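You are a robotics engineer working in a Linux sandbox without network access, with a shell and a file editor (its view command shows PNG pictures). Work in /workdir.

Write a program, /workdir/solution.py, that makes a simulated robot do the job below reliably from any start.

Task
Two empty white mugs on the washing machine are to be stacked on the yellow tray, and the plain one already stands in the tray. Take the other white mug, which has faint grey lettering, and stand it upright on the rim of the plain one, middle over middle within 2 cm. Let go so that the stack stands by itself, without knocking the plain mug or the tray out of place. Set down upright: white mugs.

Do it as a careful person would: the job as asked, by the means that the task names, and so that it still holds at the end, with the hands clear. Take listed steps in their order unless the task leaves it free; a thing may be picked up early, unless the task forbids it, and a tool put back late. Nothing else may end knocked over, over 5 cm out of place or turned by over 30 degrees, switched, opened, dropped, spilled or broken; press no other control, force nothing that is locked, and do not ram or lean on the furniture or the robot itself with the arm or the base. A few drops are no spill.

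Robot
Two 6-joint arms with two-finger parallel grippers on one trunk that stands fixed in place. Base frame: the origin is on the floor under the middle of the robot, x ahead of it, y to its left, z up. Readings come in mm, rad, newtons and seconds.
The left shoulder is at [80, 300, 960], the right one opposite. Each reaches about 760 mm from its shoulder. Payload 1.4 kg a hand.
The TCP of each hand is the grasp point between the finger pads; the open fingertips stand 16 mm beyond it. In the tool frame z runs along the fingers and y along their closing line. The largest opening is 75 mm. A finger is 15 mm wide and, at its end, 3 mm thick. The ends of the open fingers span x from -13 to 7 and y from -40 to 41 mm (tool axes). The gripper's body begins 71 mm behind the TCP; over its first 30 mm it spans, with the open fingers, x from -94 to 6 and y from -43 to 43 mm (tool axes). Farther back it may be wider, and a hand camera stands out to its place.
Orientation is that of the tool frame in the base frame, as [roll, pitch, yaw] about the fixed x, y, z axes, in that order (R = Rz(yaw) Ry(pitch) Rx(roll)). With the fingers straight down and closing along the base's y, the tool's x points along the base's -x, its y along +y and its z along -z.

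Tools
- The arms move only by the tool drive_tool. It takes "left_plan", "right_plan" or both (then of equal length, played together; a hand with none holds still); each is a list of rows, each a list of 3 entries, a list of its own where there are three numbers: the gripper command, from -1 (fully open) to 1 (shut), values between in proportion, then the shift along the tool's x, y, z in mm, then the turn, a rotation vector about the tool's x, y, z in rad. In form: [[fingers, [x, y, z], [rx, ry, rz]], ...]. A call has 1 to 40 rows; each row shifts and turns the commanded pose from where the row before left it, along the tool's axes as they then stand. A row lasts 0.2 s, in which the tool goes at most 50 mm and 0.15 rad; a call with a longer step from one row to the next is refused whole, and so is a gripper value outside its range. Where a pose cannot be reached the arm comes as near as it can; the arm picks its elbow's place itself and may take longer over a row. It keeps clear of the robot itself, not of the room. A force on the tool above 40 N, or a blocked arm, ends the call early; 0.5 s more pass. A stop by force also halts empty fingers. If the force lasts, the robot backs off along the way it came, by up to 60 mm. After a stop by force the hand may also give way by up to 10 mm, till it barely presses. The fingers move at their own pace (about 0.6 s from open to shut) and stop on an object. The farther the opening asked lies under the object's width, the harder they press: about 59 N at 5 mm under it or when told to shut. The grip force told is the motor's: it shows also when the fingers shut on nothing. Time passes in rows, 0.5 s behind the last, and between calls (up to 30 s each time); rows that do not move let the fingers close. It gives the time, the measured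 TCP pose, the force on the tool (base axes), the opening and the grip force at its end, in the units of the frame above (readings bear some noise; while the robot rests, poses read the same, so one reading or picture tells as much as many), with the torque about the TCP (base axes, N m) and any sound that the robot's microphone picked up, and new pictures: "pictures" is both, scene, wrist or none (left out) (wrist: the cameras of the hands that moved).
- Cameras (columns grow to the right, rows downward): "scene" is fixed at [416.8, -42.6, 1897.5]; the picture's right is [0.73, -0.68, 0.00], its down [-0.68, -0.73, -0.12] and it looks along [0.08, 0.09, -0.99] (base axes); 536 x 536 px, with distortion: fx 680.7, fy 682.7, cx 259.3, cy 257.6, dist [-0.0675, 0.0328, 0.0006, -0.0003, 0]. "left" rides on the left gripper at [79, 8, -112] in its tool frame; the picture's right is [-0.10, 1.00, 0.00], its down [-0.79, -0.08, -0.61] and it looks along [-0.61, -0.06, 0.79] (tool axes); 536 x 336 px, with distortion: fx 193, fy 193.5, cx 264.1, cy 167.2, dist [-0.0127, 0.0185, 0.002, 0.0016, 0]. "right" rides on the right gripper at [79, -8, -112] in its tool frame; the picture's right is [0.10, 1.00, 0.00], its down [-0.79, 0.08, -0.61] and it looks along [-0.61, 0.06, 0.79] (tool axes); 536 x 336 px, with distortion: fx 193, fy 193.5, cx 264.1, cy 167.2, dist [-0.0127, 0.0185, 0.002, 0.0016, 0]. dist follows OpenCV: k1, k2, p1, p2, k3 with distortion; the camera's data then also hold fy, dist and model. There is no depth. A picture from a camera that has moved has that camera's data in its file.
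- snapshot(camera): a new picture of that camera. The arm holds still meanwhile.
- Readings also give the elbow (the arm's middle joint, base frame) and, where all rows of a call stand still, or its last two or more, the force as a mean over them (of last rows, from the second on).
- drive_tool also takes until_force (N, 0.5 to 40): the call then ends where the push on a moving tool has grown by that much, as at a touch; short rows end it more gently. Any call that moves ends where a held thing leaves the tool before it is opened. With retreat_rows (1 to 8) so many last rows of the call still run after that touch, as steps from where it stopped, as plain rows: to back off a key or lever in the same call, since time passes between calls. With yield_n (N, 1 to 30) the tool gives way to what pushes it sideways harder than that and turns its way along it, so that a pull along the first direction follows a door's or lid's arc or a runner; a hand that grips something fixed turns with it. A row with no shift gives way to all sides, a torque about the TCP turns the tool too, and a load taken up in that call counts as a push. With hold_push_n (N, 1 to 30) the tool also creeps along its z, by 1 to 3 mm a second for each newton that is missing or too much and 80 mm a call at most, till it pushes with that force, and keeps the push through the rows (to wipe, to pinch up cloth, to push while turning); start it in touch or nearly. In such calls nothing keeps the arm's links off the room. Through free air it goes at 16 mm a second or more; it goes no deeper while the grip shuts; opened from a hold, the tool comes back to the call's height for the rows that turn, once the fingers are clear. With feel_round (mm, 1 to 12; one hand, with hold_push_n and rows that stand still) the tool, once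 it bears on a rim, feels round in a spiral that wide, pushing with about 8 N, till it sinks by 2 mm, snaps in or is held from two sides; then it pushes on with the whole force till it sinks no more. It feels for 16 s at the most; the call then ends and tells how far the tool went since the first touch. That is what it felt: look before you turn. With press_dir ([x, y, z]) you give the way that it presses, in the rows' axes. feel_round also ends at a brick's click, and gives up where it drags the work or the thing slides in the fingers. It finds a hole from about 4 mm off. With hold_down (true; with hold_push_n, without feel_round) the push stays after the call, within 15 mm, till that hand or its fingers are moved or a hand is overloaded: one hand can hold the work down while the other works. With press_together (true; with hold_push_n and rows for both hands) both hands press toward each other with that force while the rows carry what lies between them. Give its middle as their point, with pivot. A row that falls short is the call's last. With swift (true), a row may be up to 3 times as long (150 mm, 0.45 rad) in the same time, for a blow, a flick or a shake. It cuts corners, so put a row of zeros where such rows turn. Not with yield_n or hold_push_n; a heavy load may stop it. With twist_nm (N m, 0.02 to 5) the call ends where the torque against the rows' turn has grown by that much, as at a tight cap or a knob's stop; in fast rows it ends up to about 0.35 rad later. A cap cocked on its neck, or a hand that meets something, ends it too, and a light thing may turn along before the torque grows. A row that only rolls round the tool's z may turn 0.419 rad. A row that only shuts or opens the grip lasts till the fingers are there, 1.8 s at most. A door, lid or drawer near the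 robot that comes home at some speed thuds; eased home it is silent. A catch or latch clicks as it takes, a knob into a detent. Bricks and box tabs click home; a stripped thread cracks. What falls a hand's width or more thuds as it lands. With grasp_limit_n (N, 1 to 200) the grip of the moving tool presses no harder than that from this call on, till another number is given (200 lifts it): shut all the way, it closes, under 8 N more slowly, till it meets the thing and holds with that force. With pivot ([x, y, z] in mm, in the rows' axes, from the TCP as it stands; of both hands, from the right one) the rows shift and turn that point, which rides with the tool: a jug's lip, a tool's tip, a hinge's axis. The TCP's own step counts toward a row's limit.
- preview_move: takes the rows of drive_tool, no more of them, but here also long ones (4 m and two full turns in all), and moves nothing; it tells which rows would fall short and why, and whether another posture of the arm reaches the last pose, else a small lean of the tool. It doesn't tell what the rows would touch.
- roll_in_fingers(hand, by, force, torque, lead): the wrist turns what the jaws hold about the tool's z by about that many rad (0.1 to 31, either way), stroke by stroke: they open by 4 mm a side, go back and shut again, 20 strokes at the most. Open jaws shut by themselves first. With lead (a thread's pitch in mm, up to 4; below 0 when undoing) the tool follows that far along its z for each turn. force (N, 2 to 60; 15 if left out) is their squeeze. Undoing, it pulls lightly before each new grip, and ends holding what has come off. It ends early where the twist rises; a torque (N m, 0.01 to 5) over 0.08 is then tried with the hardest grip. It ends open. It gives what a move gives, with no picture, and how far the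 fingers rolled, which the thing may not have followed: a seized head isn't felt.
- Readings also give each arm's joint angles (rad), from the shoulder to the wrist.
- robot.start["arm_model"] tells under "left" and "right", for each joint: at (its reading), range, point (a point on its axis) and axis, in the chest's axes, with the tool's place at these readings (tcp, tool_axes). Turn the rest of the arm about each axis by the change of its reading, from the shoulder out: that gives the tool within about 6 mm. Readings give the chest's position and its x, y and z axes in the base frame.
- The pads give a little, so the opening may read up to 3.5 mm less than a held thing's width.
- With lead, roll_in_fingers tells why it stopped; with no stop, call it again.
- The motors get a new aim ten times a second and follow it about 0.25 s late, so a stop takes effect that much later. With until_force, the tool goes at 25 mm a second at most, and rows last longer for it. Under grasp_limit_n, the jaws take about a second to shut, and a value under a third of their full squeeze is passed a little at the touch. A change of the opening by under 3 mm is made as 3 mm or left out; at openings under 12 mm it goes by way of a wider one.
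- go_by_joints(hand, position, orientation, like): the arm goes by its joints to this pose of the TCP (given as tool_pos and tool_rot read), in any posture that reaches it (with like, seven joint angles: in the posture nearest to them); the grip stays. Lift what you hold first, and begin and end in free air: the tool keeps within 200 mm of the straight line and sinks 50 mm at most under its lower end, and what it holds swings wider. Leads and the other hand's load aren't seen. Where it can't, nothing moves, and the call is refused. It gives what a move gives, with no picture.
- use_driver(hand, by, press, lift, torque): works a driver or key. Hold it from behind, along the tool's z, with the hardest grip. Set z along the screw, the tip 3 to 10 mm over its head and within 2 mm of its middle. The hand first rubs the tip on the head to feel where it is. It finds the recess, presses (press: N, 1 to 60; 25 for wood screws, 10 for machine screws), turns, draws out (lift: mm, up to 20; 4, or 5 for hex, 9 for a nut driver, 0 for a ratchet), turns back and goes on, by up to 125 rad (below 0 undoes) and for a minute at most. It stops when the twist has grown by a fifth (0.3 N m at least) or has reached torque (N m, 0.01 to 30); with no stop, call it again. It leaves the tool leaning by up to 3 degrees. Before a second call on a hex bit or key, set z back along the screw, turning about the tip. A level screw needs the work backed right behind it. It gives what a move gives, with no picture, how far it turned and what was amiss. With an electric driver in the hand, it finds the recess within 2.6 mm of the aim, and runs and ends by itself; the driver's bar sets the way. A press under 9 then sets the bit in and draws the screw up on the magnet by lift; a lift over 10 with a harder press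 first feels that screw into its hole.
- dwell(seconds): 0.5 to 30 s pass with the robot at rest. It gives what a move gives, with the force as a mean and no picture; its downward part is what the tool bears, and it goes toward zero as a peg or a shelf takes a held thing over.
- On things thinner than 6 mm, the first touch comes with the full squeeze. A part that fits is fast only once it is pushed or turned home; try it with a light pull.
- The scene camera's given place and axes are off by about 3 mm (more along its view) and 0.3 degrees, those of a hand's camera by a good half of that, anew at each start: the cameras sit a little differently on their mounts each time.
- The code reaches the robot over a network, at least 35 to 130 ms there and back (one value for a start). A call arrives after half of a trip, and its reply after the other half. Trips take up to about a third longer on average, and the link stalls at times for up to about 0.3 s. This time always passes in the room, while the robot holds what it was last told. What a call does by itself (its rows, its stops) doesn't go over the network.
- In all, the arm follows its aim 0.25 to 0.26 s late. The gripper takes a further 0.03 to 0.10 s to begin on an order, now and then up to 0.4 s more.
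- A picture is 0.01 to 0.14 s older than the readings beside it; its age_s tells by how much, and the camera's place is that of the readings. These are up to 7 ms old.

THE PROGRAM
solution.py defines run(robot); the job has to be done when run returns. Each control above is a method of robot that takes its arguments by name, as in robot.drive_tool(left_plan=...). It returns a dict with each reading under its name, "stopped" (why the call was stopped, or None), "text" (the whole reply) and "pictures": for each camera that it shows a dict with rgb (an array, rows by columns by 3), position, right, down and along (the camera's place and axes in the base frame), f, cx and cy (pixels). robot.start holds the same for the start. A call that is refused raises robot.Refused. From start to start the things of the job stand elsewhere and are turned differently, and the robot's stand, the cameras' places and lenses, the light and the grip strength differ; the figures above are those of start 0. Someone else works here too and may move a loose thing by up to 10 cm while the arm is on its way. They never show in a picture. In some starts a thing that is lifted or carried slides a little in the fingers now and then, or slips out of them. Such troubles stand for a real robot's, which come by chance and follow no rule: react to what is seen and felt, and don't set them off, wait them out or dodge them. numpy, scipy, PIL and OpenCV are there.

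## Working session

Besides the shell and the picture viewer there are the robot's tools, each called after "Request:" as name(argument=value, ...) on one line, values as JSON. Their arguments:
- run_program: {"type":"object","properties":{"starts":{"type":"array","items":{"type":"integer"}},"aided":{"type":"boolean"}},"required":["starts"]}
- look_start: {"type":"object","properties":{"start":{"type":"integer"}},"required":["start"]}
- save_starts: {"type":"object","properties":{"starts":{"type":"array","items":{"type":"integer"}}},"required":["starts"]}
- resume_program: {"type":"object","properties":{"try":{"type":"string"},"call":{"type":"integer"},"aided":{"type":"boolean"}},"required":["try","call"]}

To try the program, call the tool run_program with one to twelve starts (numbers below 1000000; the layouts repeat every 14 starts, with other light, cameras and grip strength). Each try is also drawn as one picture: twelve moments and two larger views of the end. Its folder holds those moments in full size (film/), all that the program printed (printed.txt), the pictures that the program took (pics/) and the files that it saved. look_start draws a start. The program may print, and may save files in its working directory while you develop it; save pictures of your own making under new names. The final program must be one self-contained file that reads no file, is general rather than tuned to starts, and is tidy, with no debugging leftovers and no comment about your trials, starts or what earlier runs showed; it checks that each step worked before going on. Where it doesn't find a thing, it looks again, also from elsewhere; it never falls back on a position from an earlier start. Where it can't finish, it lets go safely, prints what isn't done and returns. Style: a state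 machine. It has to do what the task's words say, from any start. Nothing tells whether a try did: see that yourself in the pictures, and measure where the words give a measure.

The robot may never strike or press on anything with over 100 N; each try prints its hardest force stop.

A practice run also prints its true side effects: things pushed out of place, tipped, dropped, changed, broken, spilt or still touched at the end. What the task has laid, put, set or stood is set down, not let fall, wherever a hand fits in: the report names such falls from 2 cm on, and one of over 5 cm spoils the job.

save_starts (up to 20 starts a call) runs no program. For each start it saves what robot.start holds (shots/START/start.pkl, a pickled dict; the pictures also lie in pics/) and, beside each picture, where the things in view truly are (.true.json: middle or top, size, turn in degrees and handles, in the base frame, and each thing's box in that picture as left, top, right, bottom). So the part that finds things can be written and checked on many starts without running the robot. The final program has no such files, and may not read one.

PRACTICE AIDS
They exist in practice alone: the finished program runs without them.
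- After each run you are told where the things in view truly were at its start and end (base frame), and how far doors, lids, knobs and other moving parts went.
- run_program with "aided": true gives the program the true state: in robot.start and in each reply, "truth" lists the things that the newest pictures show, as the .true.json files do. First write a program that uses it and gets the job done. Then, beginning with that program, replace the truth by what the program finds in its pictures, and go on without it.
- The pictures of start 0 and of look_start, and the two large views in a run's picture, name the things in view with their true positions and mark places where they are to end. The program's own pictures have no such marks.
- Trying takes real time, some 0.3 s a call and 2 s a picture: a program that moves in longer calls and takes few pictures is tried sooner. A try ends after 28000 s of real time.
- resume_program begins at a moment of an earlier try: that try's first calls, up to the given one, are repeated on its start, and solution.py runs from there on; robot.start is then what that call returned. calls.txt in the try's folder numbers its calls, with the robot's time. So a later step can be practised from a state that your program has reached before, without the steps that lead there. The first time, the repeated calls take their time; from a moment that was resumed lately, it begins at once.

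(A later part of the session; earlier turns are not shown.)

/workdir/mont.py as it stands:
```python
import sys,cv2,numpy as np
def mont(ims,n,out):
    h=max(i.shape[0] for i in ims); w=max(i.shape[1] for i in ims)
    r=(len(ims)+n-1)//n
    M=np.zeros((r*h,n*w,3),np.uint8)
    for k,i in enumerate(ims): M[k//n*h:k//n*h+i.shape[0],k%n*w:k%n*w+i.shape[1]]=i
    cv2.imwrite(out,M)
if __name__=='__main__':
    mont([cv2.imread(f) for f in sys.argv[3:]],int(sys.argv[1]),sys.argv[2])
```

View /workdir/m1.png

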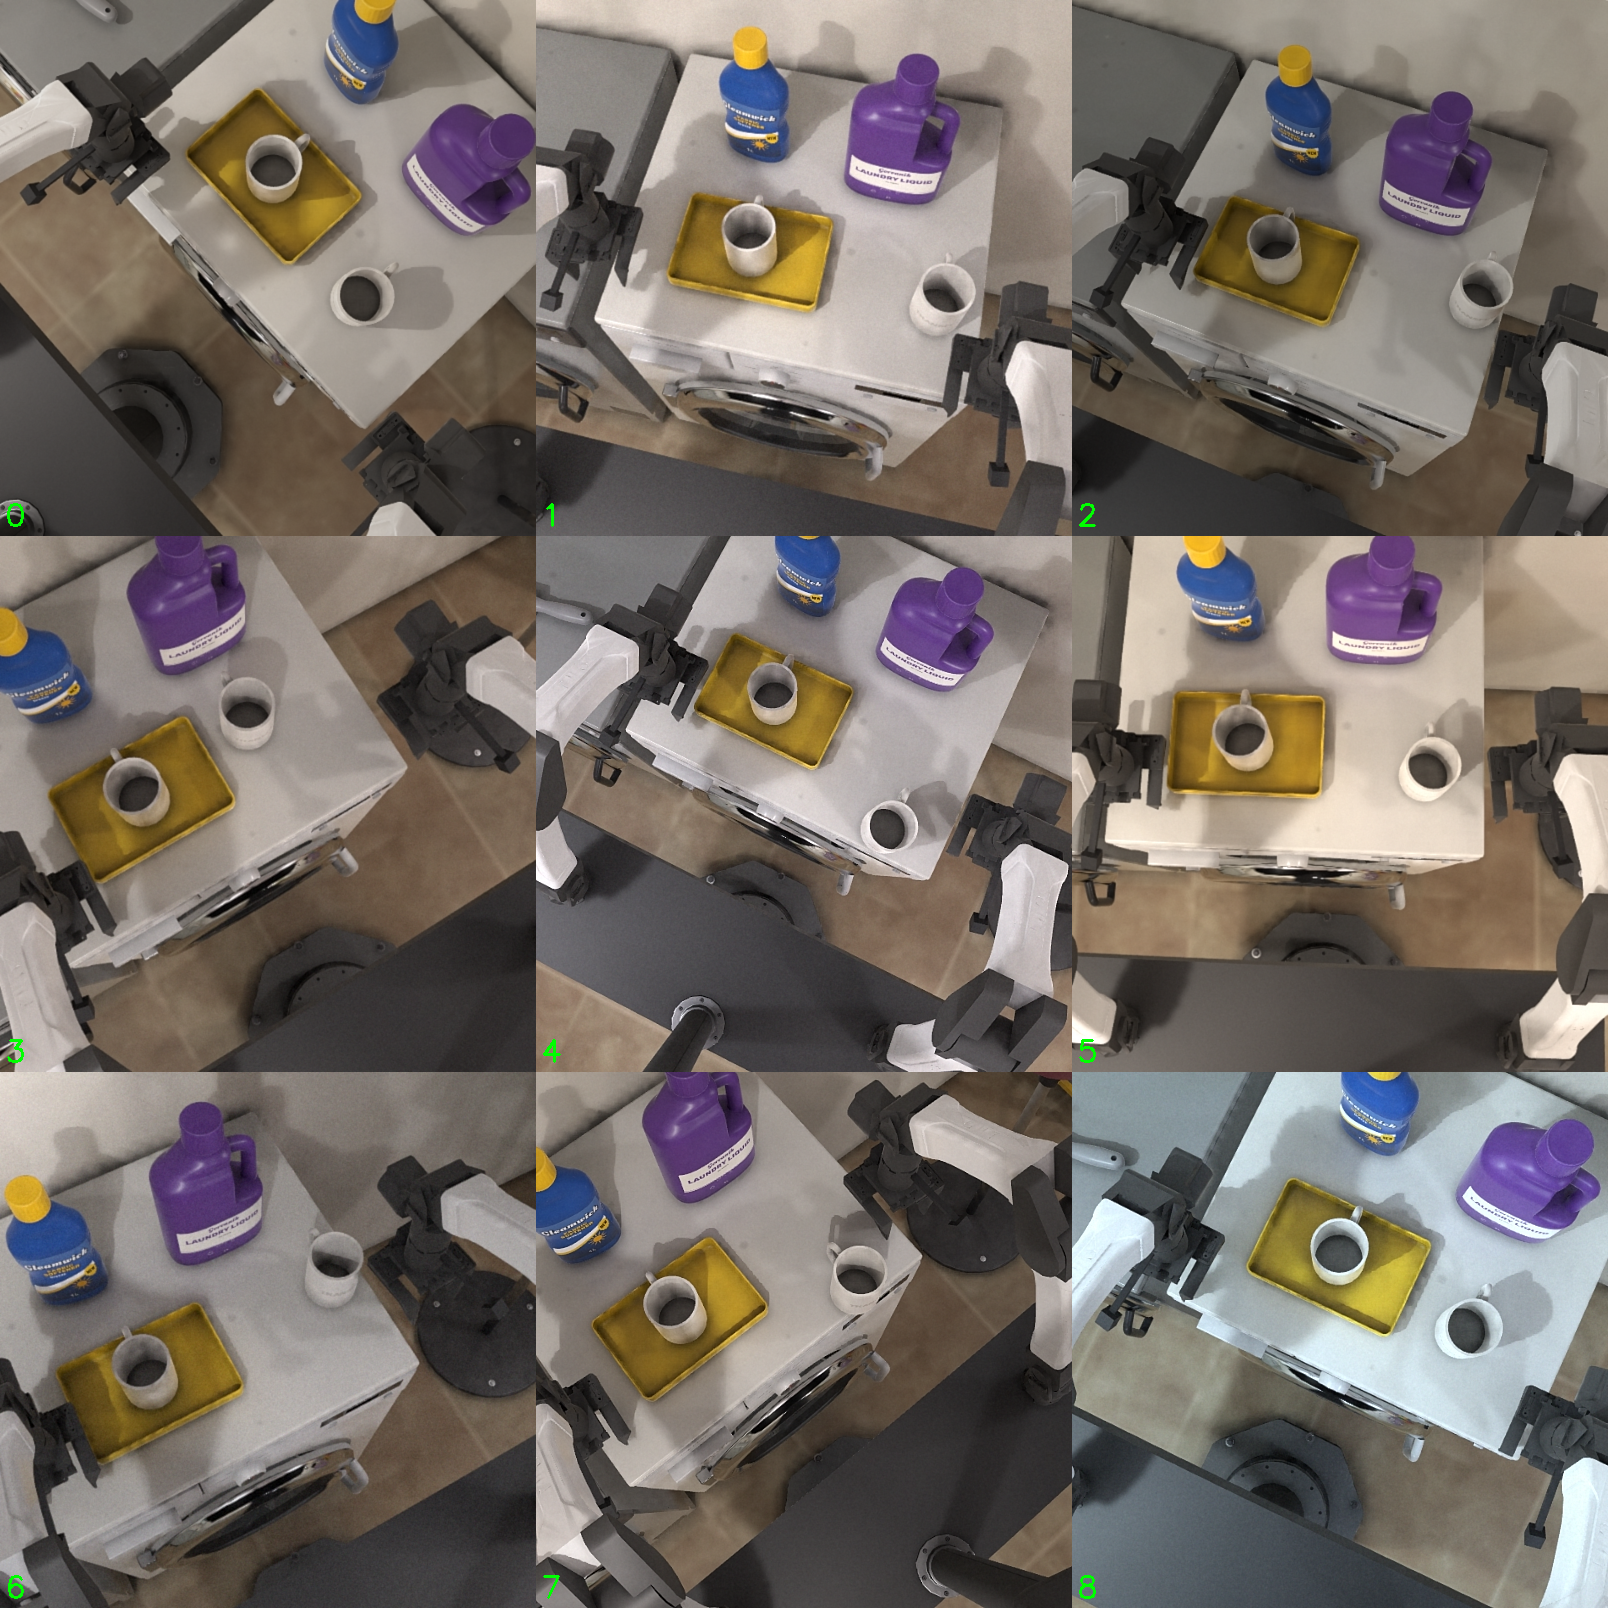

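```bash
cd /workdir; python3 - <<E
import pickle,json,numpy as np
for s in range(20):
    d=pickle.load(open(f'shots/{s}/start.pkl','rb'))
    T={}
    for c in ['scene','left','right']:
        for t in json.load(open(f'shots/{s}/pics/000_{c}.true.json'))['things']: T[t['name']]=t
    p=d['pictures']['scene']
    print(s,'L',d['left_tool_pos'],'R',d['right_tool_pos'],d['right_tool_rot'],'chest',d['chest position'],'cam',p['position'],p['f'])
    for n,t in T.items():
        if 'size' in t and n!='lint roller': print('    ',n,t['centre'],t['size'],t['yaw'],t['foot_top_z'])
E
python3 - <<E
import pickle,json,cv2,numpy as np
from mont import mont
ims=[]
for s in [0,1,2,6,7,10,12,15]:
    d=pickle.load(open(f'shots/{s}/start.pkl','rb'))
    im=d['pictures']['scene']['rgb'][:,:,::-1]
    for t in json.load(open(f'shots/{s}/pics/000_scene.true.json'))['things']:
        if 'mug' in t['name']:
            b=t['box'];cx=(b[0]+b[2])//2;cy=(b[1]+b[3])//2
            ims.append(cv2.resize(cv2.getRectSubPix(np.ascontiguousarray(im),(100,100),(cx,cy)),None,fx=4,fy=4,interpolation=cv2.INTER_CUBIC))
mont(ims,4,'m1.png')
E
```

```text
0 L [398.4, 299.8, 884.3] R [393.7, -300.4, 884.7] [3.136, -0.014, -3.14] chest [0.1, -0.2, 960.1] cam [ 416.8  -42.6 1897.5] 680.7
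     wrapped mug blank [582.0, -97.0, 898.0] [81.0, 115.0, 97.0] 90.0 [850.0, 947.0]
     plain mug [617.0, 130.0, 902.0] [81.0, 115.0, 97.0] 90.0 [854.0, 951.0]
     finished work tray [600.0, 130.0, 865.0] [160.0, 240.0, 30.0] -180.0 [850.0, 880.0]
     fabric softener [810.0, 170.0, 981.0] [112.0, 66.0, 263.0] -100.0 [850.0, 1113.0]
1 L [397.5, 299.9, 884.7] R [305.4, -301.4, 884.5] [3.141, 0.0, -3.14] chest [-0.0, -0.1, 960.0] cam [  77.7  -84.6 1829.6] 663.0
     wrapped mug blank [484.0, -225.0, 898.0] [81.0, 115.0, 97.0] 90.0 [850.0, 947.0]
     plain mug [517.0, 80.0, 902.0] [81.0, 115.0, 97.0] 90.0 [854.0, 951.0]
     finished work tray [500.0, 80.0, 865.0] [160.0, 240.0, 30.0] -180.0 [850.0, 880.0]
     fabric softener [710.0, 120.0, 981.0] [112.0, 66.0, 263.0] -100.0 [850.0, 1113.0]
     lid [710.0, 120.0, 1098.0] [50.0, 50.0, 36.0] -100.0 [1080.0, 1116.0]
     laundry detergent [690.0, -120.0, 991.0] [165.0, 92.0, 283.0] -90.0 [850.0, 1133.0]
2 L [397.3, 297.8, 884.9] R [393.6, -302.8, 884.1] [-3.135, -0.014, 3.141] chest [0.1, -0.0, 959.9] cam [ 144.5 -106.8 1830. ] 630.0
     wrapped mug blank [562.0, -200.0, 898.0] [81.0, 115.0, 97.0] 90.0 [850.0, 947.0]
     plain mug [517.0, 130.0, 902.0] [81.0, 115.0, 97.0] 90.0 [854.0, 951.0]
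     finished work tray [500.0, 130.0, 865.0] [160.0, 240.0, 30.0] -180.0 [850.0, 880.0]
     fabric softener [710.0, 170.0, 981.0] [112.0, 66.0, 263.0] -100.0 [850.0, 1113.0]
     laundry detergent [690.0, -70.0, 991.0] [165.0, 92.0, 283.0] -90.0 [850.0, 1133.0]
     lid [690.0, -70.0, 1116.0] [58.0, 58.0, 40.0] -90.0 [1096.0, 1136.0]
3 L [400.1, 301.2, 886.3] R [397.8, -298.8, 884.5] [3.134, 0.003, -3.137] chest [-0.1, -0.2, 959.8] cam [ 285.4   89.5 1868.6] 680.7
     wrapped mug blank [591.0, -67.0, 898.0] [81.0, 115.0, 97.0] 90.0 [850.0, 947.0]
     plain mug [567.0, 130.0, 902.0] [81.0, 115.0, 97.0] 90.0 [854.0, 951.0]
     finished work tray [550.0, 130.0, 865.0] [160.0, 240.0, 30.0] -180.0 [850.0, 880.0]
     fabric softener [760.0, 170.0, 981.0] [112.0, 66.0, 263.0] -100.0 [850.0, 1113.0]
     laundry detergent [740.0, -70.0, 991.0] [165.0, 92.0, 283.0] -90.0 [850.0, 1133.0]
     lid [760.0, 170.0, 1098.0] [50.0, 50.0, 36.0] -100.0 [1080.0, 1116.0]
4 L [396.6, 300.9, 889.5] R [397.3, -297.7, 887.4] [3.136, 0.0, -3.133] chest [0.2, 0.0, 960.1] cam [ 254.9  -30.7 1882.7] 594.4
     wrapped mug blank [399.0, -141.0, 898.0] [81.0, 115.0, 97.0] 90.0 [850.0, 947.0]
     plain mug [517.0, 130.0, 902.0] [81.0, 115.0, 97.0] 90.0 [854.0, 951.0]
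     finished work tray [500.0, 130.0, 865.0] [160.0, 240.0, 30.0] -180.0 [850.0, 880.0]
     fabric softener [710.0, 170.0, 981.0] [112.0, 66.0, 263.0] -100.0 [850.0, 1113.0]
     laundry detergent [690.0, -70.0, 991.0] [165.0, 92.0, 283.0] -90.0 [850.0, 1133.0]
     lid [690.0, -70.0, 1116.0] [58.0, 58.0, 40.0] -90.0 [1096.0, 1136.0]
5 L [396.6, 300.5, 888.5] R [398.8, -300.8, 884.8] [-3.133, 0.007, -3.135] chest [-0.0, -0.0, 959.9] cam [ 266.8   -5.3 1878. ] 658.6
     wrapped mug blank [480.0, -152.0, 898.0] [81.0, 115.0, 97.0] 90.0 [850.0, 947.0]
     plain mug [517.0, 130.0, 902.0] [81.0, 115.0, 97.0] 90.0 [854.0, 951.0]
     finished work tray [500.0, 130.0, 865.0] [160.0, 240.0, 30.0] -180.0 [850.0, 880.0]
     fabric softener [710.0, 170.0, 981.0] [112.0, 66.0, 263.0] -100.0 [850.0, 1113.0]
     laundry detergent [690.0, -70.0, 991.0] [165.0, 92.0, 283.0] -90.0 [850.0, 1133.0]
     lid [690.0, -70.0, 1116.0] [58.0, 58.0, 40.0] -90.0 [1096.0, 1136.0]
6 L [397.6, 300.6, 886.3] R [400.2, -300.5, 886.4] [-3.134, 0.015, -3.137] chest [0.0, -0.0, 960.0] cam [ 141.8  137.7 1827.6] 680.7
     wrapped mug blank [535.0, -192.0, 898.0] [81.0, 115.0, 97.0] 90.0 [850.0, 947.0]
     plain mug [517.0, 130.0, 902.0] [81.0, 115.0, 97.0] 90.0 [854.0, 951.0]
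     finished work tray [500.0, 130.0, 865.0] [160.0, 240.0, 30.0] -180.0 [850.0, 880.0]
     fabric softener [710.0, 170.0, 981.0] [112.0, 66.0, 263.0] -100.0 [850.0, 1113.0]
     laundry detergent [690.0, -70.0, 991.0] [165.0, 92.0, 283.0] -90.0 [850.0, 1133.0]
     lid [690.0, -70.0, 1116.0] [58.0, 58.0, 40.0] -90.0 [1096.0, 1136.0]
7 L [396.8, 299.8, 885.1] R [397.3, -301.7, 884.2] [-3.14, 0.002, -3.138] chest [0.0, -0.0, 960.2] cam [ 167.1  112.8 1863.1] 648.4
     wrapped mug blank [380.0, -169.0, 898.0] [81.0, 115.0, 97.0] 90.0 [850.0, 947.0]
     plain mug [517.0, 80.0, 902.0] [81.0, 115.0, 97.0] 90.0 [854.0, 951.0]
     finished work tray [500.0, 80.0, 865.0] [160.0, 240.0, 30.0] -180.0 [850.0, 880.0]
     laundry detergent [690.0, -120.0, 991.0] [165.0, 92.0, 283.0] -90.0 [850.0, 1133.0]
     fabric softener [710.0, 120.0, 981.0] [112.0, 66.0, 263.0] -100.0 [850.0, 1113.0]
     lid [710.0, 120.0, 1098.0] [50.0, 50.0, 36.0] -100.0 [1080.0, 1116.0]
8 L [398.1, 302.7, 884.4] R [397.3, -302.9, 884.4] [-3.135, 0.0, -3.141] chest [0.0, 0.0, 960.1] cam [ 378.2   12.5 1890.4] 680.7
     wrapped mug blank [546.0, -137.0, 898.0] [81.0, 115.0, 97.0] 90.0 [850.0, 947.0]
     plain mug [567.0, 80.0, 902.0] [81.0, 115.0, 97.0] 90.0 [854.0, 951.0]
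     finished work tray [550.0, 80.0, 865.0] [160.0, 240.0, 30.0] -180.0 [850.0, 880.0]
     laundry detergent [740.0, -120.0, 991.0] [165.0, 92.0, 283.0] -90.0 [850.0, 1133.0]
     fabric softener [760.0, 120.0, 981.0] [112.0, 66.0, 263.0] -100.0 [850.0, 1113.0]
9 L [397.4, 299.7, 885.9] R [398.1, -297.7, 884.4] [3.137, 0.005, -3.133] chest [-0.1, 0.1, 959.9] cam [ 272.4  111.  1864.6] 680.7
     wrapped mug blank [542.0, -67.0, 898.0] [81.0, 115.0, 97.0] 90.0 [850.0, 947.0]
     plain mug [517.0, 130.0, 902.0] [81.0, 115.0, 97.0] 90.0 [854.0, 951.0]
     finished work tray [500.0, 130.0, 865.0] [160.0, 240.0, 30.0] -180.0 [850.0, 880.0]
     fabric softener [710.0, 170.0, 981.0] [112.0, 66.0, 263.0] -100.0 [850.0, 1113.0]
     laundry detergent [690.0, -70.0, 991.0] [165.0, 92.0, 283.0] -90.0 [850.0, 1133.0]
     lid [690.0, -70.0, 1116.0] [58.0, 58.0, 40.0] -90.0 [1096.0, 1136.0]
10 L [398.0, 297.9, 887.9] R [399.3, -299.8, 886.5] [-3.14, 0.012, -3.135] chest [0.3, -0.1, 960.1] cam [ 136.2  113.2 1829.1] 652.5
     wrapped mug blank [465.0, -190.0, 898.0] [81.0, 115.0, 97.0] 91.0 [850.0, 947.0]
     plain mug [567.0, 80.0, 902.0] [81.0, 115.0, 97.0] 90.0 [854.0, 951.0]
     finished work tray [550.0, 80.0, 865.0] [160.0, 240.0, 30.0] -180.0 [850.0, 880.0]
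     laundry detergent [740.0, -120.0, 991.0] [165.0, 92.0, 283.0] -90.0 [850.0, 1133.0]
     fabric softener [760.0, 120.0, 981.0] [112.0, 66.0, 263.0] -100.0 [850.0, 1113.0]
11 L [397.5, 300.9, 885.1] R [397.9, -300.6, 884.8] [3.134, 0.005, -3.141] chest [-0.1, 0.3, 960.2] cam [ 270.9  153.9 1855.6] 632.7
     wrapped mug blank [572.0, -87.0, 898.0] [81.0, 115.0, 97.0] 90.0 [850.0, 947.0]
     plain mug [617.0, 180.0, 902.0] [81.0, 115.0, 97.0] 90.0 [854.0, 951.0]
     finished work tray [600.0, 180.0, 865.0] [160.0, 240.0, 30.0] -180.0 [850.0, 880.0]
     fabric softener [810.0, 220.0, 981.0] [112.0, 66.0, 263.0] -100.0 [850.0, 1113.0]
12 L [397.1, 299.9, 885.2] R [393.9, -300.3, 884.7] [3.133, -0.014, -3.141] chest [0.0, 0.1, 960.1] cam [ 218.4  -48.6 1863.9] 673.9
     wrapped mug blank [508.0, -48.0, 898.0] [81.0, 115.0, 97.0] 90.0 [850.0, 947.0]
     plain mug [517.0, 130.0, 902.0] [81.0, 115.0, 97.0] 90.0 [854.0, 951.0]
     finished work tray [500.0, 130.0, 865.0] [160.0, 240.0, 30.0] -180.0 [850.0, 880.0]
     fabric softener [710.0, 170.0, 981.0] [112.0, 66.0, 263.0] -100.0 [850.0, 1113.0]
     laundry detergent [690.0, -70.0, 991.0] [165.0, 92.0, 283.0] -90.0 [850.0, 1133.0]
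     lid [690.0, -70.0, 1116.0] [58.0, 58.0, 40.0] -90.0 [1096.0, 1136.0]
13 L [396.6, 301.1, 894.2] R [397.9, -302.3, 884.6] [-3.138, 0.006, 3.141] chest [-0.0, 0.0, 960.1] cam [ 202.3   34.4 1872.5] 667.4
     wrapped mug blank [419.0, -178.0, 898.0] [81.0, 115.0, 97.0] 90.0 [850.0, 947.0]
     plain mug [517.0, 80.0, 902.0] [81.0, 115.0, 97.0] 90.0 [854.0, 951.0]
     finished work tray [500.0, 80.0, 865.0] [160.0, 240.0, 30.0] -180.0 [850.0, 880.0]
     laundry detergent [690.0, -120.0, 991.0] [165.0, 92.0, 283.0] -90.0 [850.0, 1133.0]
     fabric softener [710.0, 120.0, 981.0] [112.0, 66.0, 263.0] -100.0 [850.0, 1113.0]
     lid [710.0, 120.0, 1098.0] [50.0, 50.0, 36.0] -100.0 [1080.0, 1116.0]
14 L [398.5, 297.4, 884.4] R [393.8, -297.9, 884.0] [3.136, -0.016, -3.133] chest [0.0, 0.0, 960.0] cam [ 387.6 -140.1 1880.7] 680.7
     wrapped mug blank [582.0, -97.0, 898.0] [81.0, 115.0, 97.0] 90.0 [850.0, 947.0]
     plain mug [617.0, 130.0, 902.0] [81.0, 115.0, 97.0] 90.0 [854.0, 951.0]
     finished work tray [600.0, 130.0, 865.0] [160.0, 240.0, 30.0] -180.0 [850.0, 880.0]
     fabric softener [810.0, 170.0, 981.0] [112.0, 66.0, 263.0] -100.0 [850.0, 1113.0]
15 L [397.6, 300.6, 885.0] R [305.5, -299.9, 884.3] [3.133, 0.0, -3.142] chest [-0.1, -0.1, 959.9] cam [ 374.  -139.7 1887.8] 680.7
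     wrapped mug blank [484.0, -225.0, 898.0] [81.0, 115.0, 97.0] 90.0 [850.0, 947.0]
     plain mug [517.0, 80.0, 902.0] [81.0, 115.0, 97.0] 90.0 [854.0, 951.0]
     finished work tray [500.0, 80.0, 865.0] [160.0, 240.0, 30.0] -180.0 [850.0, 880.0]
     fabric softener [710.0, 120.0, 981.0] [112.0, 66.0, 263.0] -100.0 [850.0, 1113.0]
     lid [710.0, 120.0, 1098.0] [50.0, 50.0, 36.0] -100.0 [1080.0, 1116.0]
     laundry detergent [690.0, -120.0, 991.0] [165.0, 92.0, 283.0] -90.0 [850.0, 1133.0]
16 L [397.1, 299.8, 884.8] R [393.7, -299.6, 884.6] [-3.135, -0.014, -3.133] chest [0.1, -0.0, 960.0] cam [ 384.    82.2 1884. ] 662.5
     wrapped mug blank [562.0, -200.0, 898.0] [81.0, 115.0, 97.0] 90.0 [850.0, 947.0]
     plain mug [517.0, 130.0, 902.0] [81.0, 115.0, 97.0] 90.0 [854.0, 951.0]
     finished work tray [500.0, 130.0, 865.0] [160.0, 240.0, 30.0] -180.0 [850.0, 880.0]
     fabric softener [710.0, 170.0, 981.0] [112.0, 66.0, 263.0] -100.0 [850.0, 1113.0]
     laundry detergent [690.0, -70.0, 991.0] [165.0, 92.0, 283.0] -90.0 [850.0, 1133.0]
     lid [690.0, -70.0, 1116.0] [58.0, 58.0, 40.0] -90.0 [1096.0, 1136.0]
17 L [400.2, 298.9, 885.4] R [397.7, -302.9, 884.5] [-3.135, 0.004, -3.142] chest [-0.0, -0.1, 960.1] cam [ 382.4  -26.6 1891.2] 680.7
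     wrapped mug blank [591.0, -67.0, 898.0] [81.0, 115.0, 97.0] 90.0 [850.0, 947.0]
     plain mug [567.0, 130.0, 902.0] [81.0, 115.0, 97.0] 90.0 [854.0, 951.0]
     finished work tray [550.0, 130.0, 865.0] [160.0, 240.0, 30.0] -180.0 [850.0, 880.0]
     fabric softener [760.0, 170.0, 981.0] [112.0, 66.0, 263.0] -100.0 [850.0, 1113.0]
     laundry detergent [740.0, -70.0, 991.0] [165.0, 92.0, 283.0] -90.0 [850.0, 1133.0]
     lid [760.0, 170.0, 1098.0] [50.0, 50.0, 36.0] -100.0 [1080.0, 1116.0]
18 L [396.7, 300.5, 889.3] R [397.4, -297.7, 887.4] [3.137, 0.0, -3.133] chest [-0.0, -0.2, 960.0] cam [ 144.8  -85.4 1856.4] 601.8
     wrapped mug blank [399.0, -141.0, 898.0] [81.0, 115.0, 97.0] 90.0 [850.0, 947.0]
     plain mug [517.0, 130.0, 902.0] [81.0, 115.0, 97.0] 90.0 [854.0, 951.0]
     finished work tray [500.0, 130.0, 865.0] [160.0, 240.0, 30.0] -180.0 [850.0, 880.0]
     fabric softener [710.0, 170.0, 981.0] [112.0, 66.0, 263.0] -100.0 [850.0, 1113.0]
     laundry detergent [690.0, -70.0, 991.0] [165.0, 92.0, 283.0] -90.0 [850.0, 1133.0]
     lid [690.0, -70.0, 1116.0] [58.0, 58.0, 40.0] -90.0 [1096.0, 1136.0]
19 L [396.8, 300.5, 888.1] R [399.0, -303.2, 884.5] [-3.135, 0.009, 3.14] chest [-0.1, 0.0, 959.9] cam [ 190.7  158.7 1846.9] 680.7
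     wrapped mug blank [480.0, -152.0, 898.0] [81.0, 115.0, 97.0] 90.0 [850.0, 947.0]
     plain mug [517.0, 130.0, 902.0] [81.0, 115.0, 97.0] 90.0 [854.0, 951.0]
     finished work tray [500.0, 130.0, 865.0] [160.0, 240.0, 30.0] -180.0 [850.0, 880.0]
     fabric softener [710.0, 170.0, 981.0] [112.0, 66.0, 263.0] -100.0 [850.0, 1113.0]
     laundry detergent [690.0, -70.0, 991.0] [165.0, 92.0, 283.0] -90.0 [850.0, 1133.0]
     lid [690.0, -70.0, 1116.0] [58.0, 58.0, 40.0] -90.0 [1096.0, 1136.0]
```

View /workdir/m1.png

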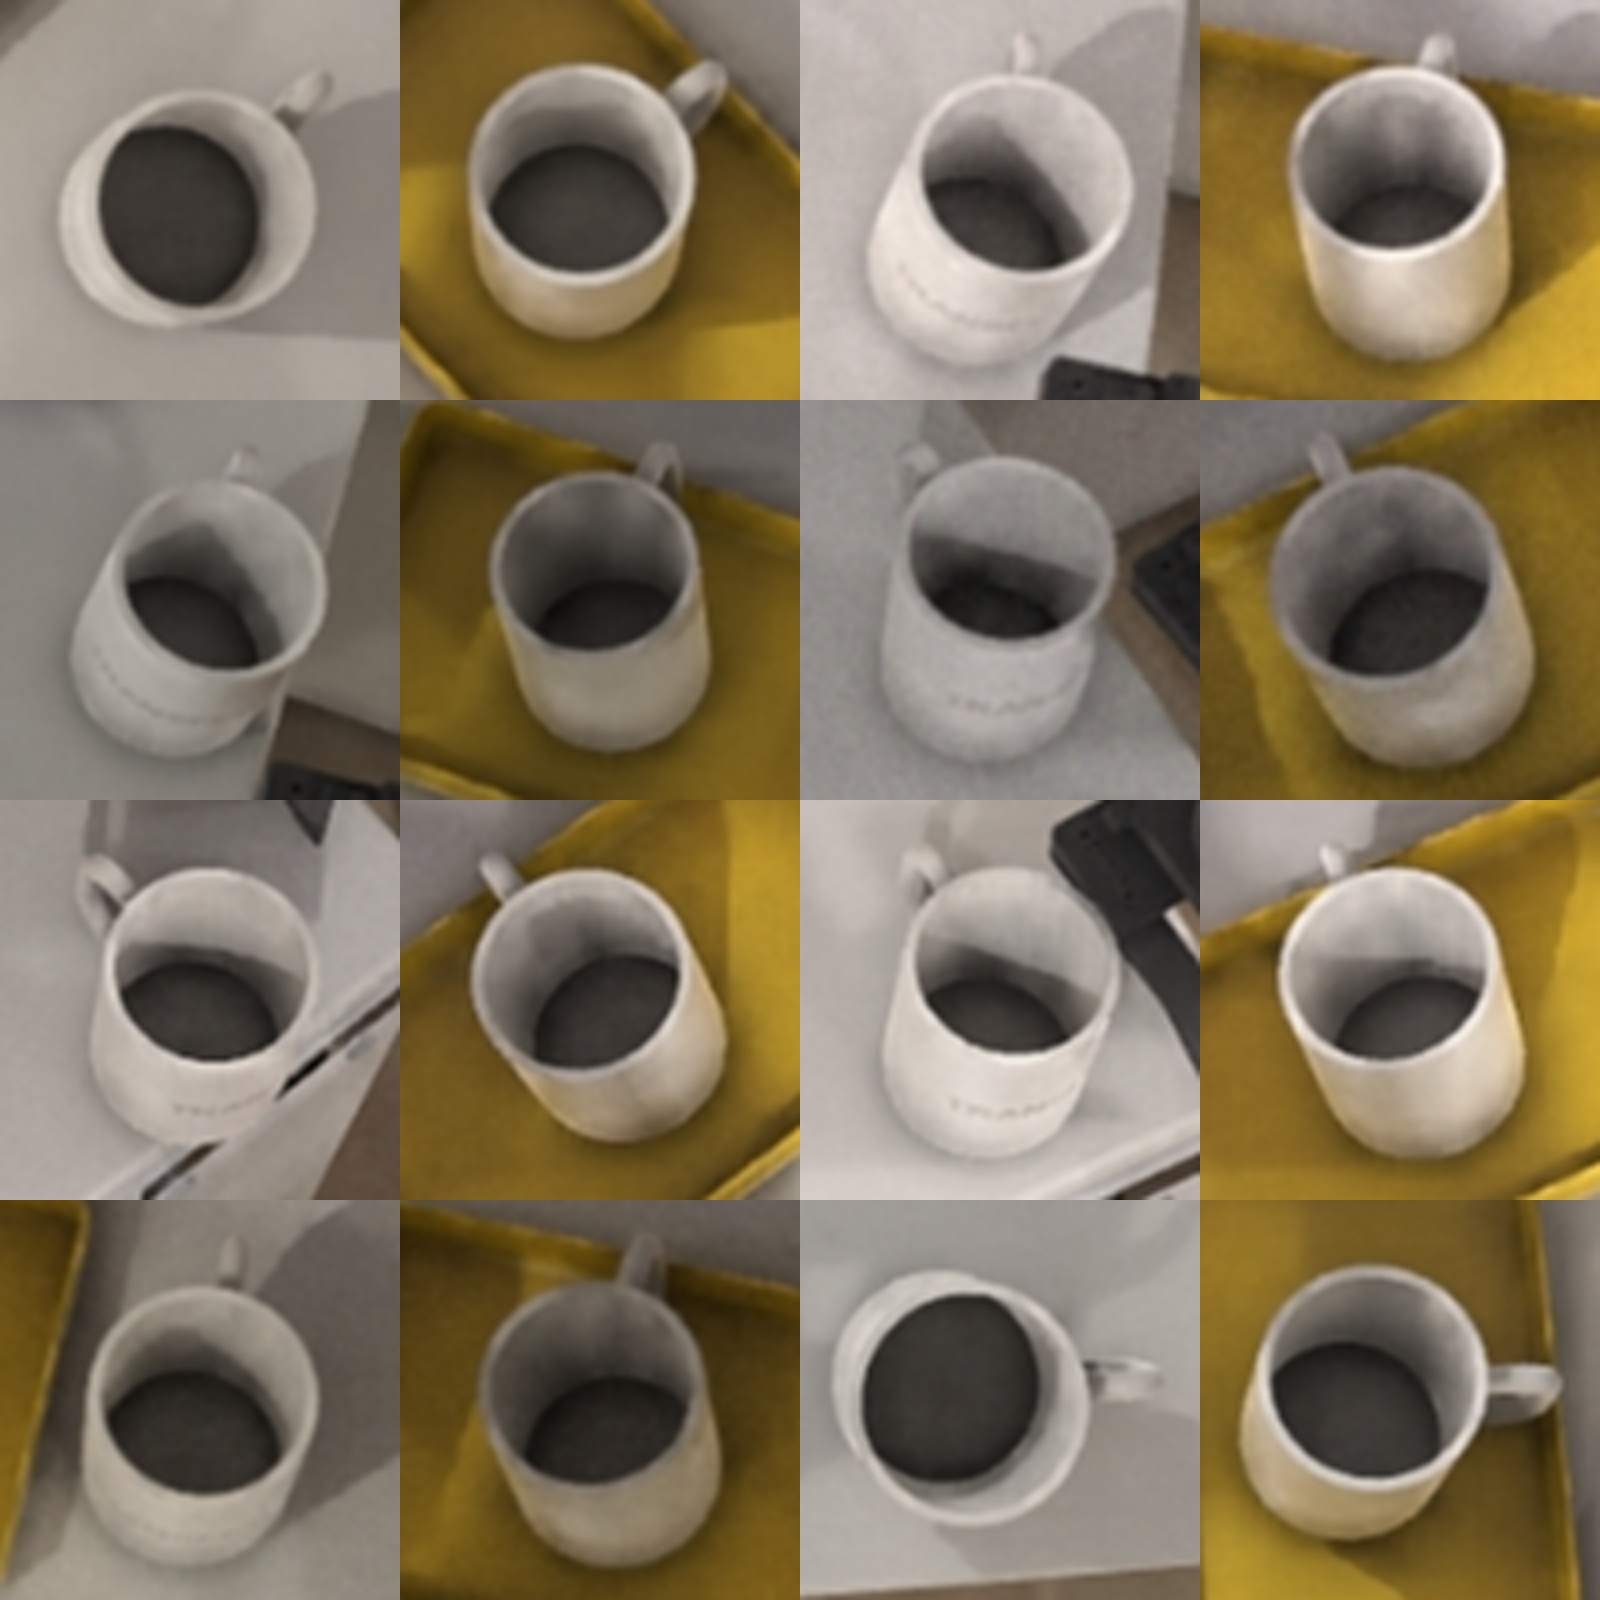

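```bash
cd /workdir; cat > kin.py <<'E'
import numpy as np, pickle
from scipy.spatial.transform import Rotation as Rot
from scipy.optimize import least_squares
J=[0,1,3,4,5,6]
class Arm:
    def __init__(s,start,side):
        m=start['arm_model'][side]
        s.at=np.array(m['at'])[J]; s.rng=np.array(m['range'])[J]
        s.pt=np.array(m['point'])[J]+np.array(start['chest position']); s.ax=np.array(m['axis'])[J]
        s.ax/=np.linalg.norm(s.ax,axis=1)[:,None]
        s.tcp=np.array(m['tcp'])+np.array(start['chest position']); s.R=np.array(m['tool_axes']).T
    def fk(s,q):
        R=np.eye(3);t=np.zeros(3)
        Rs=Rot.from_rotvec(s.ax*(q-s.at)[:,None]).as_matrix()
        for i in range(6):
            t=t+R@(s.pt[i]-Rs[i]@s.pt[i]); R=R@Rs[i]
        return R@s.tcp+t,R@s.R
    def ik(s,p,R,q0=None):
        def f(q):
            a,b=s.fk(q); return np.r_[a-p,200*Rot.from_matrix(R.T@b).as_rotvec()]
        r=least_squares(f,s.at if q0 is None else q0,bounds=s.rng.T)
        return r.x,np.linalg.norm(r.fun)
def tool(az,pitch):
    z=np.array([np.cos(az)*np.cos(pitch),np.sin(az)*np.cos(pitch),-np.sin(pitch)])
    y=np.array([-np.sin(az),np.cos(az),0]); return np.c_[np.cross(y,z),y,z]
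E
python3 - <<E
from kin import *
import json
for s in range(14):
    d=pickle.load(open(f'shots/{s}/start.pkl','rb'))
    T={t['name']:t for t in json.load(open(f'shots/{s}/pics/000_scene.true.json'))['things']}
    m=np.array(T['wrapped mug blank']['centre'][:2])-[17,0]; p=np.array(T['plain mug']['centre'][:2])-[17,0]
    out=[]
    for side in ['left','right']:
        A=Arm(d,side)
        for c,z in ((m,965),(p,1060)):
            v=c-A.pt[0][:2]; az=np.arctan2(v[1],v[0])
            best=None
            for pit in range(90,0,-2):
                q,e=A.ik(np.r_[c,z],tool(az,np.radians(pit)))
                if e<0.5: best=pit;break
            out.append((best,round(q[2],2)))
    print(s,m,p,'L pick/place',out[0],out[1],'R',out[2],out[3])
import cv2
from mont import mont
mont([cv2.resize(pickle.load(open(f'shots/{s}/start.pkl','rb'))['pictures'][c]['rgb'][:,:,::-1],None,fx=2,fy=2,interpolation=cv2.INTER_CUBIC) for s,c in ((1,'right'),(3,'left'))],1,'m1.png')
E
```

```text
0 [565. -97.] [600. 130.] L pick/place (42, np.float64(0.47)) (46, np.float64(0.54)) R (62, np.float64(0.57)) (20, np.float64(0.52))
1 [ 467. -225.] [500.  80.] L pick/place (36, np.float64(0.57)) (60, np.float64(0.53)) R (88, np.float64(0.81)) (44, np.float64(0.39))
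2 [ 545. -200.] [500. 130.] L pick/place (30, np.float64(0.24)) (64, np.float64(0.52)) R (74, np.float64(0.39)) (38, np.float64(0.24))
3 [574. -67.] [550. 130.] L pick/place (44, np.float64(0.51)) (56, np.float64(0.36)) R (58, np.float64(0.54)) (30, np.float64(0.35))
4 [ 382. -141.] [500. 130.] L pick/place (62, np.float64(0.53)) (64, np.float64(0.53)) R (90, np.float64(1.23)) (38, np.float64(0.24))
5 [ 463. -152.] [500. 130.] L pick/place (50, np.float64(0.46)) (64, np.float64(0.52)) R (86, np.float64(0.71)) (36, np.float64(0.58))
6 [ 518. -192.] [500. 130.] L pick/place (36, np.float64(0.24)) (64, np.float64(0.52)) R (78, np.float64(0.58)) (38, np.float64(0.24))
7 [ 363. -169.] [500.  80.] L pick/place (60, np.float64(0.46)) (60, np.float64(0.53)) R (90, np.float64(1.41)) (44, np.float64(0.41))
8 [ 529. -137.] [550.  80.] L pick/place (42, np.float64(0.5)) (52, np.float64(0.46)) R (74, np.float64(0.28)) (36, np.float64(0.47))
9 [525. -67.] [500. 130.] L pick/place (52, np.float64(0.55)) (64, np.float64(0.52)) R (68, np.float64(0.47)) (38, np.float64(0.24))
10 [ 448. -190.] [550.  80.] L pick/place (46, np.float64(0.44)) (52, np.float64(0.47)) R (90, np.float64(0.86)) (36, np.float64(0.48))
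11 [555. -87.] [600. 180.] L pick/place (44, np.float64(0.58)) (48, np.float64(0.58)) R (64, np.float64(0.47)) (12, np.float64(0.42))
12 [491. -48.] [500. 130.] L pick/place (60, np.float64(0.57)) (64, np.float64(0.52)) R (72, np.float64(0.54)) (38, np.float64(0.24))
13 [ 402. -178.] [500.  80.] L pick/place (54, np.float64(0.43)) (60, np.float64(0.53)) R (90, np.float64(1.2)) (44, np.float64(0.4))
```

View /workdir/m1.png

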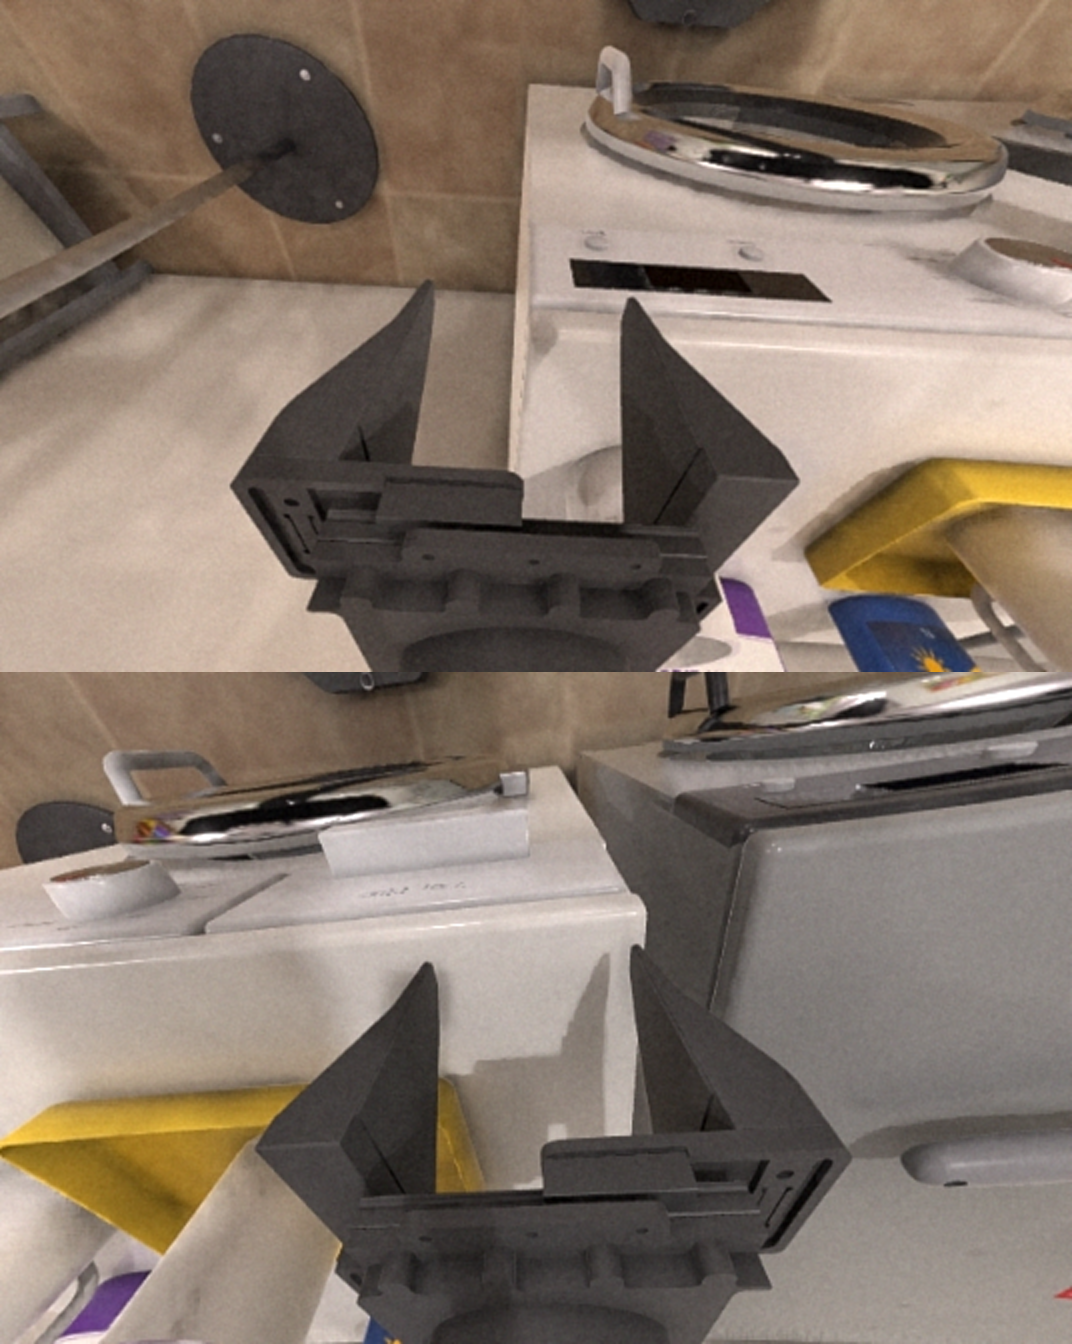

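```bash
cd /workdir; cat > base.py <<'E'
import numpy as np, pickle
from scipy.spatial.transform import Rotation as Rot
np.set_printoptions(precision=1,suppress=True,linewidth=200)
def tool(az,pitch):
    z=np.array([np.cos(az)*np.cos(pitch),np.sin(az)*np.cos(pitch),-np.sin(pitch)])
    y=np.array([-np.sin(az),np.cos(az),0]); return np.c_[np.cross(y,z),y,z]
LOG=[]
class Hand:
    def __init__(s,robot,side):
        s.robot=robot;s.side=side;s.read(robot.start);s.cp=s.p.copy();s.cR=s.R.copy();s.g=-1
    def read(s,r):
        s.r=r;s.p=np.array(r[s.side+'_tool_pos']);s.R=Rot.from_euler('xyz',r[s.side+'_tool_rot']).as_matrix()
    def go(s,p,R=None,g=None,step=30,still=1,tag='',**kw):
        R=s.cR if R is None else R
        if g is not None: s.g=g
        rv=Rot.from_matrix(s.cR.T@R).as_rotvec();d=np.array(p)-s.cp
        n=int(max(1,np.ceil(np.linalg.norm(d)/step),np.ceil(np.linalg.norm(rv)/0.12)))
        rows=[];Rc=s.cR
        for i in range(n):
            rows.append([s.g,(Rc.T@d/n).tolist(),(rv/n).tolist()]);Rc=Rc@Rot.from_rotvec(rv/n).as_matrix()
        rows+=[[s.g,[0,0,0],[0,0,0]]]*still
        r=s.robot.drive_tool(**{s.side+'_plan':rows},**kw);s.read(r);s.cp=np.array(p,float);s.cR=R
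        print(tag,s.side,'t',r['t'],'cmd',s.cp,'err',s.p-s.cp,'rot',np.degrees(Rot.from_matrix(s.R@R.T).as_rotvec()),'F',r[s.side+'_force'],'w',r[s.side+'_grip_width'],r[s.side+'_grip_force'],r['stopped'])
        return r
def snap(robot,tag,cams=('scene','left','right')):
    for c in cams:
        r=robot.snapshot(camera=c);LOG.append((tag,c,r))
        if c==cams[0]: print('   SNAP',tag,[(t['name'][:5],t['centre'],t['yaw'],t['tilt'],t['foot_top_z']) for t in truth(r) if 'mug' in t['name']])
    pickle.dump(LOG,open('log.pkl','wb'))
def truth(r):
    t=r.get('truth',[])
    return t['things'] if isinstance(t,dict) else t
def axis(r,name):
    t=[t for t in truth(r) if t['name']==name][0]
    a=np.radians(t['yaw']-90)
    return np.array([t['centre'][0]-17*np.cos(a),t['centre'][1]-17*np.sin(a),t['foot_top_z'][1]])
E
cat > e1.py <<'E'
def run(robot):
    print(type(robot.start['truth']))
    m=axis(robot.start,'wrapped mug blank');p=axis(robot.start,'plain mug')
    L=Hand(robot,'left');Rh=Hand(robot,'right')
    Z=np.array([0,0,1.])
    al=np.radians(45)
    L.go(L.cp+[0,0,80])
    az=np.arctan2(m[1]-300,m[0]-60);R=tool(az,al)
    L.go([430,220,1060],tool(-0.3,al))
    print(L.r['text'])
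    L.go(L.cp);L.go(L.cp)
    f=np.array([np.cos(az),np.sin(az),0])
    g=m+38*R[:,1]-12*Z+3*f
    L.go(g+100*Z-50*f,R);snap(robot,'above')
    L.go(g+50*Z-20*f,R,g=-0.2);snap(robot,'pre')
    e=L.p-L.cp
    L.go(g-e,R,step=12);snap(robot,'at')
    L.go(L.cp,g=1,still=4);snap(robot,'shut')
    L.go(L.cp+30*Z,step=10);snap(robot,'lift')
    L.go(L.cp+110*Z,step=20);snap(robot,'high')
    az=np.arctan2(p[1]-300,p[0]-60);R=tool(az,al)
    f=np.array([np.cos(az),np.sin(az),0])
    g=p+38*R[:,1]+85*Z+3*f
    L.go(g+35*Z,R,step=20)
    Rh.go(Rh.cp+[0,0,80])
    az2=np.arctan2(p[1]+300,p[0]-60);f2=np.array([np.cos(az2),np.sin(az2),0])
    Rh.go(p-150*f2+60*Z+[40,-50,0],tool(az2-0.2,np.radians(35)),g=1)
    snap(robot,'over')
    c=axis(LOG[-3][2],'wrapped mug blank')
    L.go(L.cp+[p[0]-c[0],p[1]-c[1],-10],step=10);snap(robot,'over2')
    L.go(L.cp-35*Z,step=4,until_force=6);print(L.r['text']);snap(robot,'touch')
    L.cp=L.p.copy()
    L.go(L.cp,g=-0.1,still=3);snap(robot,'open')
    L.go(L.cp+50*Z-30*f,step=12);snap(robot,'away')
E
cat base.py e1.py > solution.py
```

```text
(no output)
```

Request:
run_program(starts=[12], aided=true)

```text
start 12: the program ran to its end; ended at 35 s after 50 calls; force stops 0; side effects: none; picture: runs/002_start12/film.png
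truly, at the start (base frame, mm): wrapped mug blank middle [508.0, -48.0, 898.0], turned 90.0 degrees; plain mug middle [517.0, 130.0, 902.0], turned 90.0 degrees; washing machine soap drawer middle [417.0, 236.0, 770.0], slid to 0.0 (shut 0.0, open 200.0); washing machine start button middle [334.0, -205.0, 760.0], slid to -0.0 (shut 0.0, open 2.0); finished work tray middle [500.0, 130.0, 865.0], turned -180.0 degrees; tumble dryer start button middle [314.0, 435.0, 760.0], slid to -0.0 (shut 0.0, open 2.0); washing machine power button middle [334.0, -100.0, 760.0], slid to -0.0 (shut 0.0, open 2.0); washing machine program dial middle [326.0, 55.0, 776.0], turned to -0.0 degrees (shut 0.0, open 315.0); lint roller middle [470.0, 600.0, 876.0], turned 100.0 degrees; fabric softener middle [710.0, 170.0, 981.0], turned -100.0 degrees; laundry detergent middle [690.0, -70.0, 991.0], turned -90.0 degrees; lid middle [710.0, 170.0, 1098.0], turned -100.0 degrees; lid middle [690.0, -70.0, 1116.0], turned -90.0 degrees
truly, at the end (base frame, mm): wrapped mug blank middle [504.0, 142.0, 999.0], turned 109.0 degrees; plain mug middle [517.0, 130.0, 902.0], turned 90.0 degrees; lid middle [710.0, 170.0, 1098.0], turned -100.0 degrees; finished work tray middle [500.0, 130.0, 865.0], turned 180.0 degrees; fabric softener middle [710.0, 170.0, 981.0], turned -100.0 degrees; washing machine program dial middle [326.0, 55.0, 776.0], turned to -0.0 degrees (shut 0.0, open 315.0); laundry detergent middle [690.0, -70.0, 991.0], turned -90.0 degrees; lid middle [690.0, -70.0, 1116.0], turned -90.0 degrees; washing machine soap drawer middle [417.0, 236.0, 770.0], slid to 0.0 (shut 0.0, open 200.0)
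truly, parts that move: washing machine soap drawer slides from 0 (shut) to 200 (open) mm: 0 at the start, 0 to 0 on the way, 0 at the end; washing machine start button slides from 0 (shut) to 2 (open) mm: -0 at the start, -0 to -0 on the way, -0 at the end; tumble dryer start button slides from 0 (shut) to 2 (open) mm: -0 at the start, -0 to -0 on the way, -0 at the end; washing machine power button slides from 0 (shut) to 2 (open) mm: -0 at the start, -0 to -0 on the way, -0 at the end; washing machine program dial turns from 0 (shut) to 315 (open) degrees: -0 at the start, -0 to -0 on the way, -0 at the end
.2] rot [1.9 4.1 0.3] F [5.7, -2.3, -0.8] w 6.5 60.0 None
 right t 24.0 cmd [ 393.9 -300.3  964.7] err [-2.2  0.1 -6. ] rot [-0.   0.9 -0. ] F [-0.1, -0.5, -2.1] w 75.1 0.0 None
 right t 26.8 cmd [ 432.7  -24.8 1011. ] err [-2.4  0.5  4.6] rot [ 0.5 -0.  -0.1] F [0.5, -0.9, 1.7] w 0.0 46.0 None
   SNAP over [('wrapp', [506.0, 142.0, 1010.0], 109.0, 5, [955.0, 1065.0]), ('plain', [517.0, 130.0, 902.0], 90.0, 0, [854.0, 951.0])]
 left t 28.7 cmd [ 526.6  157.9 1061. ] err [-10.1   6.2 -16.8] rot [1.7 3.6 0.1] F [-7.1, 3.8, -6.8] w 6.5 60.2 None
   SNAP over2 [('wrapp', [513.0, 139.0, 1007.0], 109.0, 5, [953.0, 1061.0]), ('plain', [517.0, 130.0, 902.0], 90.0, 0, [854.0, 951.0])]
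 left t 30.4 cmd [ 526.6  157.9 1026. ] err [-13.6   7.9  10.7] rot [2.3 4.7 0.1] F [0.5, -0.6, -0.3] w 6.5 60.4 stopped in row 3 (left hand): the force on the tool changed by as much as was asked; the commanded pose now lies on the row's line, as far along as the tool got
t: 30.4
left_tool_pos: [513.0, 165.8, 1036.7]
left_tool_rot: [3.131, 0.695, 2.768]
left_force: [0.5, -0.6, -0.3]
left_torque: [0.14, -0.03, 0.02]
left_grip_width: 6.5
left_grip_force: 60.4
left_joint angles: [0.276, 0.323, 0.0, 1.332, 0.794, 1.518, -0.075]
left_elbow: [159.9, 272.0, 1210.0]
right_tool_pos: [430.3, -24.6, 1015.3]
right_tool_rot: [3.128, 0.965, -2.581]
right_force: [-0.5, -0.1, -0.7]
right_torque: [0.04, 0.04, -0.02]
right_grip_width: 0.0
right_grip_force: 45.9
right_joint angles: [0.658, 0.075, 0.0, 1.876, 0.229, 1.637, 0.056]
right_elbow: [91.1, -276.1, 1222.9]
left joints allow a turn about the tool's z of: [1.92, -2.094]
chest position: [0.0, 0.1, 960.1]
chest axes: [[1.0, 0.0, 0.0], [0.0, 1.0, 0.0], [0.0, 0.0, 1.0]]
stopped in row 3 (left hand): the force on the tool changed by as much as was asked; the commanded pose now lies on the row's line, as far along as the tool got
   SNAP touch [('wrapp', [509.0, 140.0, 1000.0], 109.0, 6, [944.0, 1055.0]), ('plain', [517.0, 130.0, 902.0], 90.0, 0, [854.0, 951.0])]
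 left t 32.5 cmd [ 513.   165.8 1036.7] err [ 0.6 -0.4  1.6] rot [2.2 4.4 0. ] F [-1.4, 0.5, -0.7] w 41.1 0.1 None
   SNAP open [('wrapp', [504.0, 142.0, 999.0], 109.0, 0, [951.0, 1048.0]), ('plain', [517.0, 130.0, 902.0], 90.0, 0, [854.0, 951.0])]
 left t 34.9 cmd [ 485.   176.6 1086.7] err [ 8.6 -3.3  2.4] rot [2.1 3.8 0.2] F [-4.9, 0.1, -5.7] w 41.1 0.0 None
   SNAP away [('wrapp', [504.0, 142.0, 999.0], 109.0, 0, [951.0, 1048.0]), ('plain', [517.0, 130.0, 902.0], 90.0, 0, [854.0, 951.0])]
```

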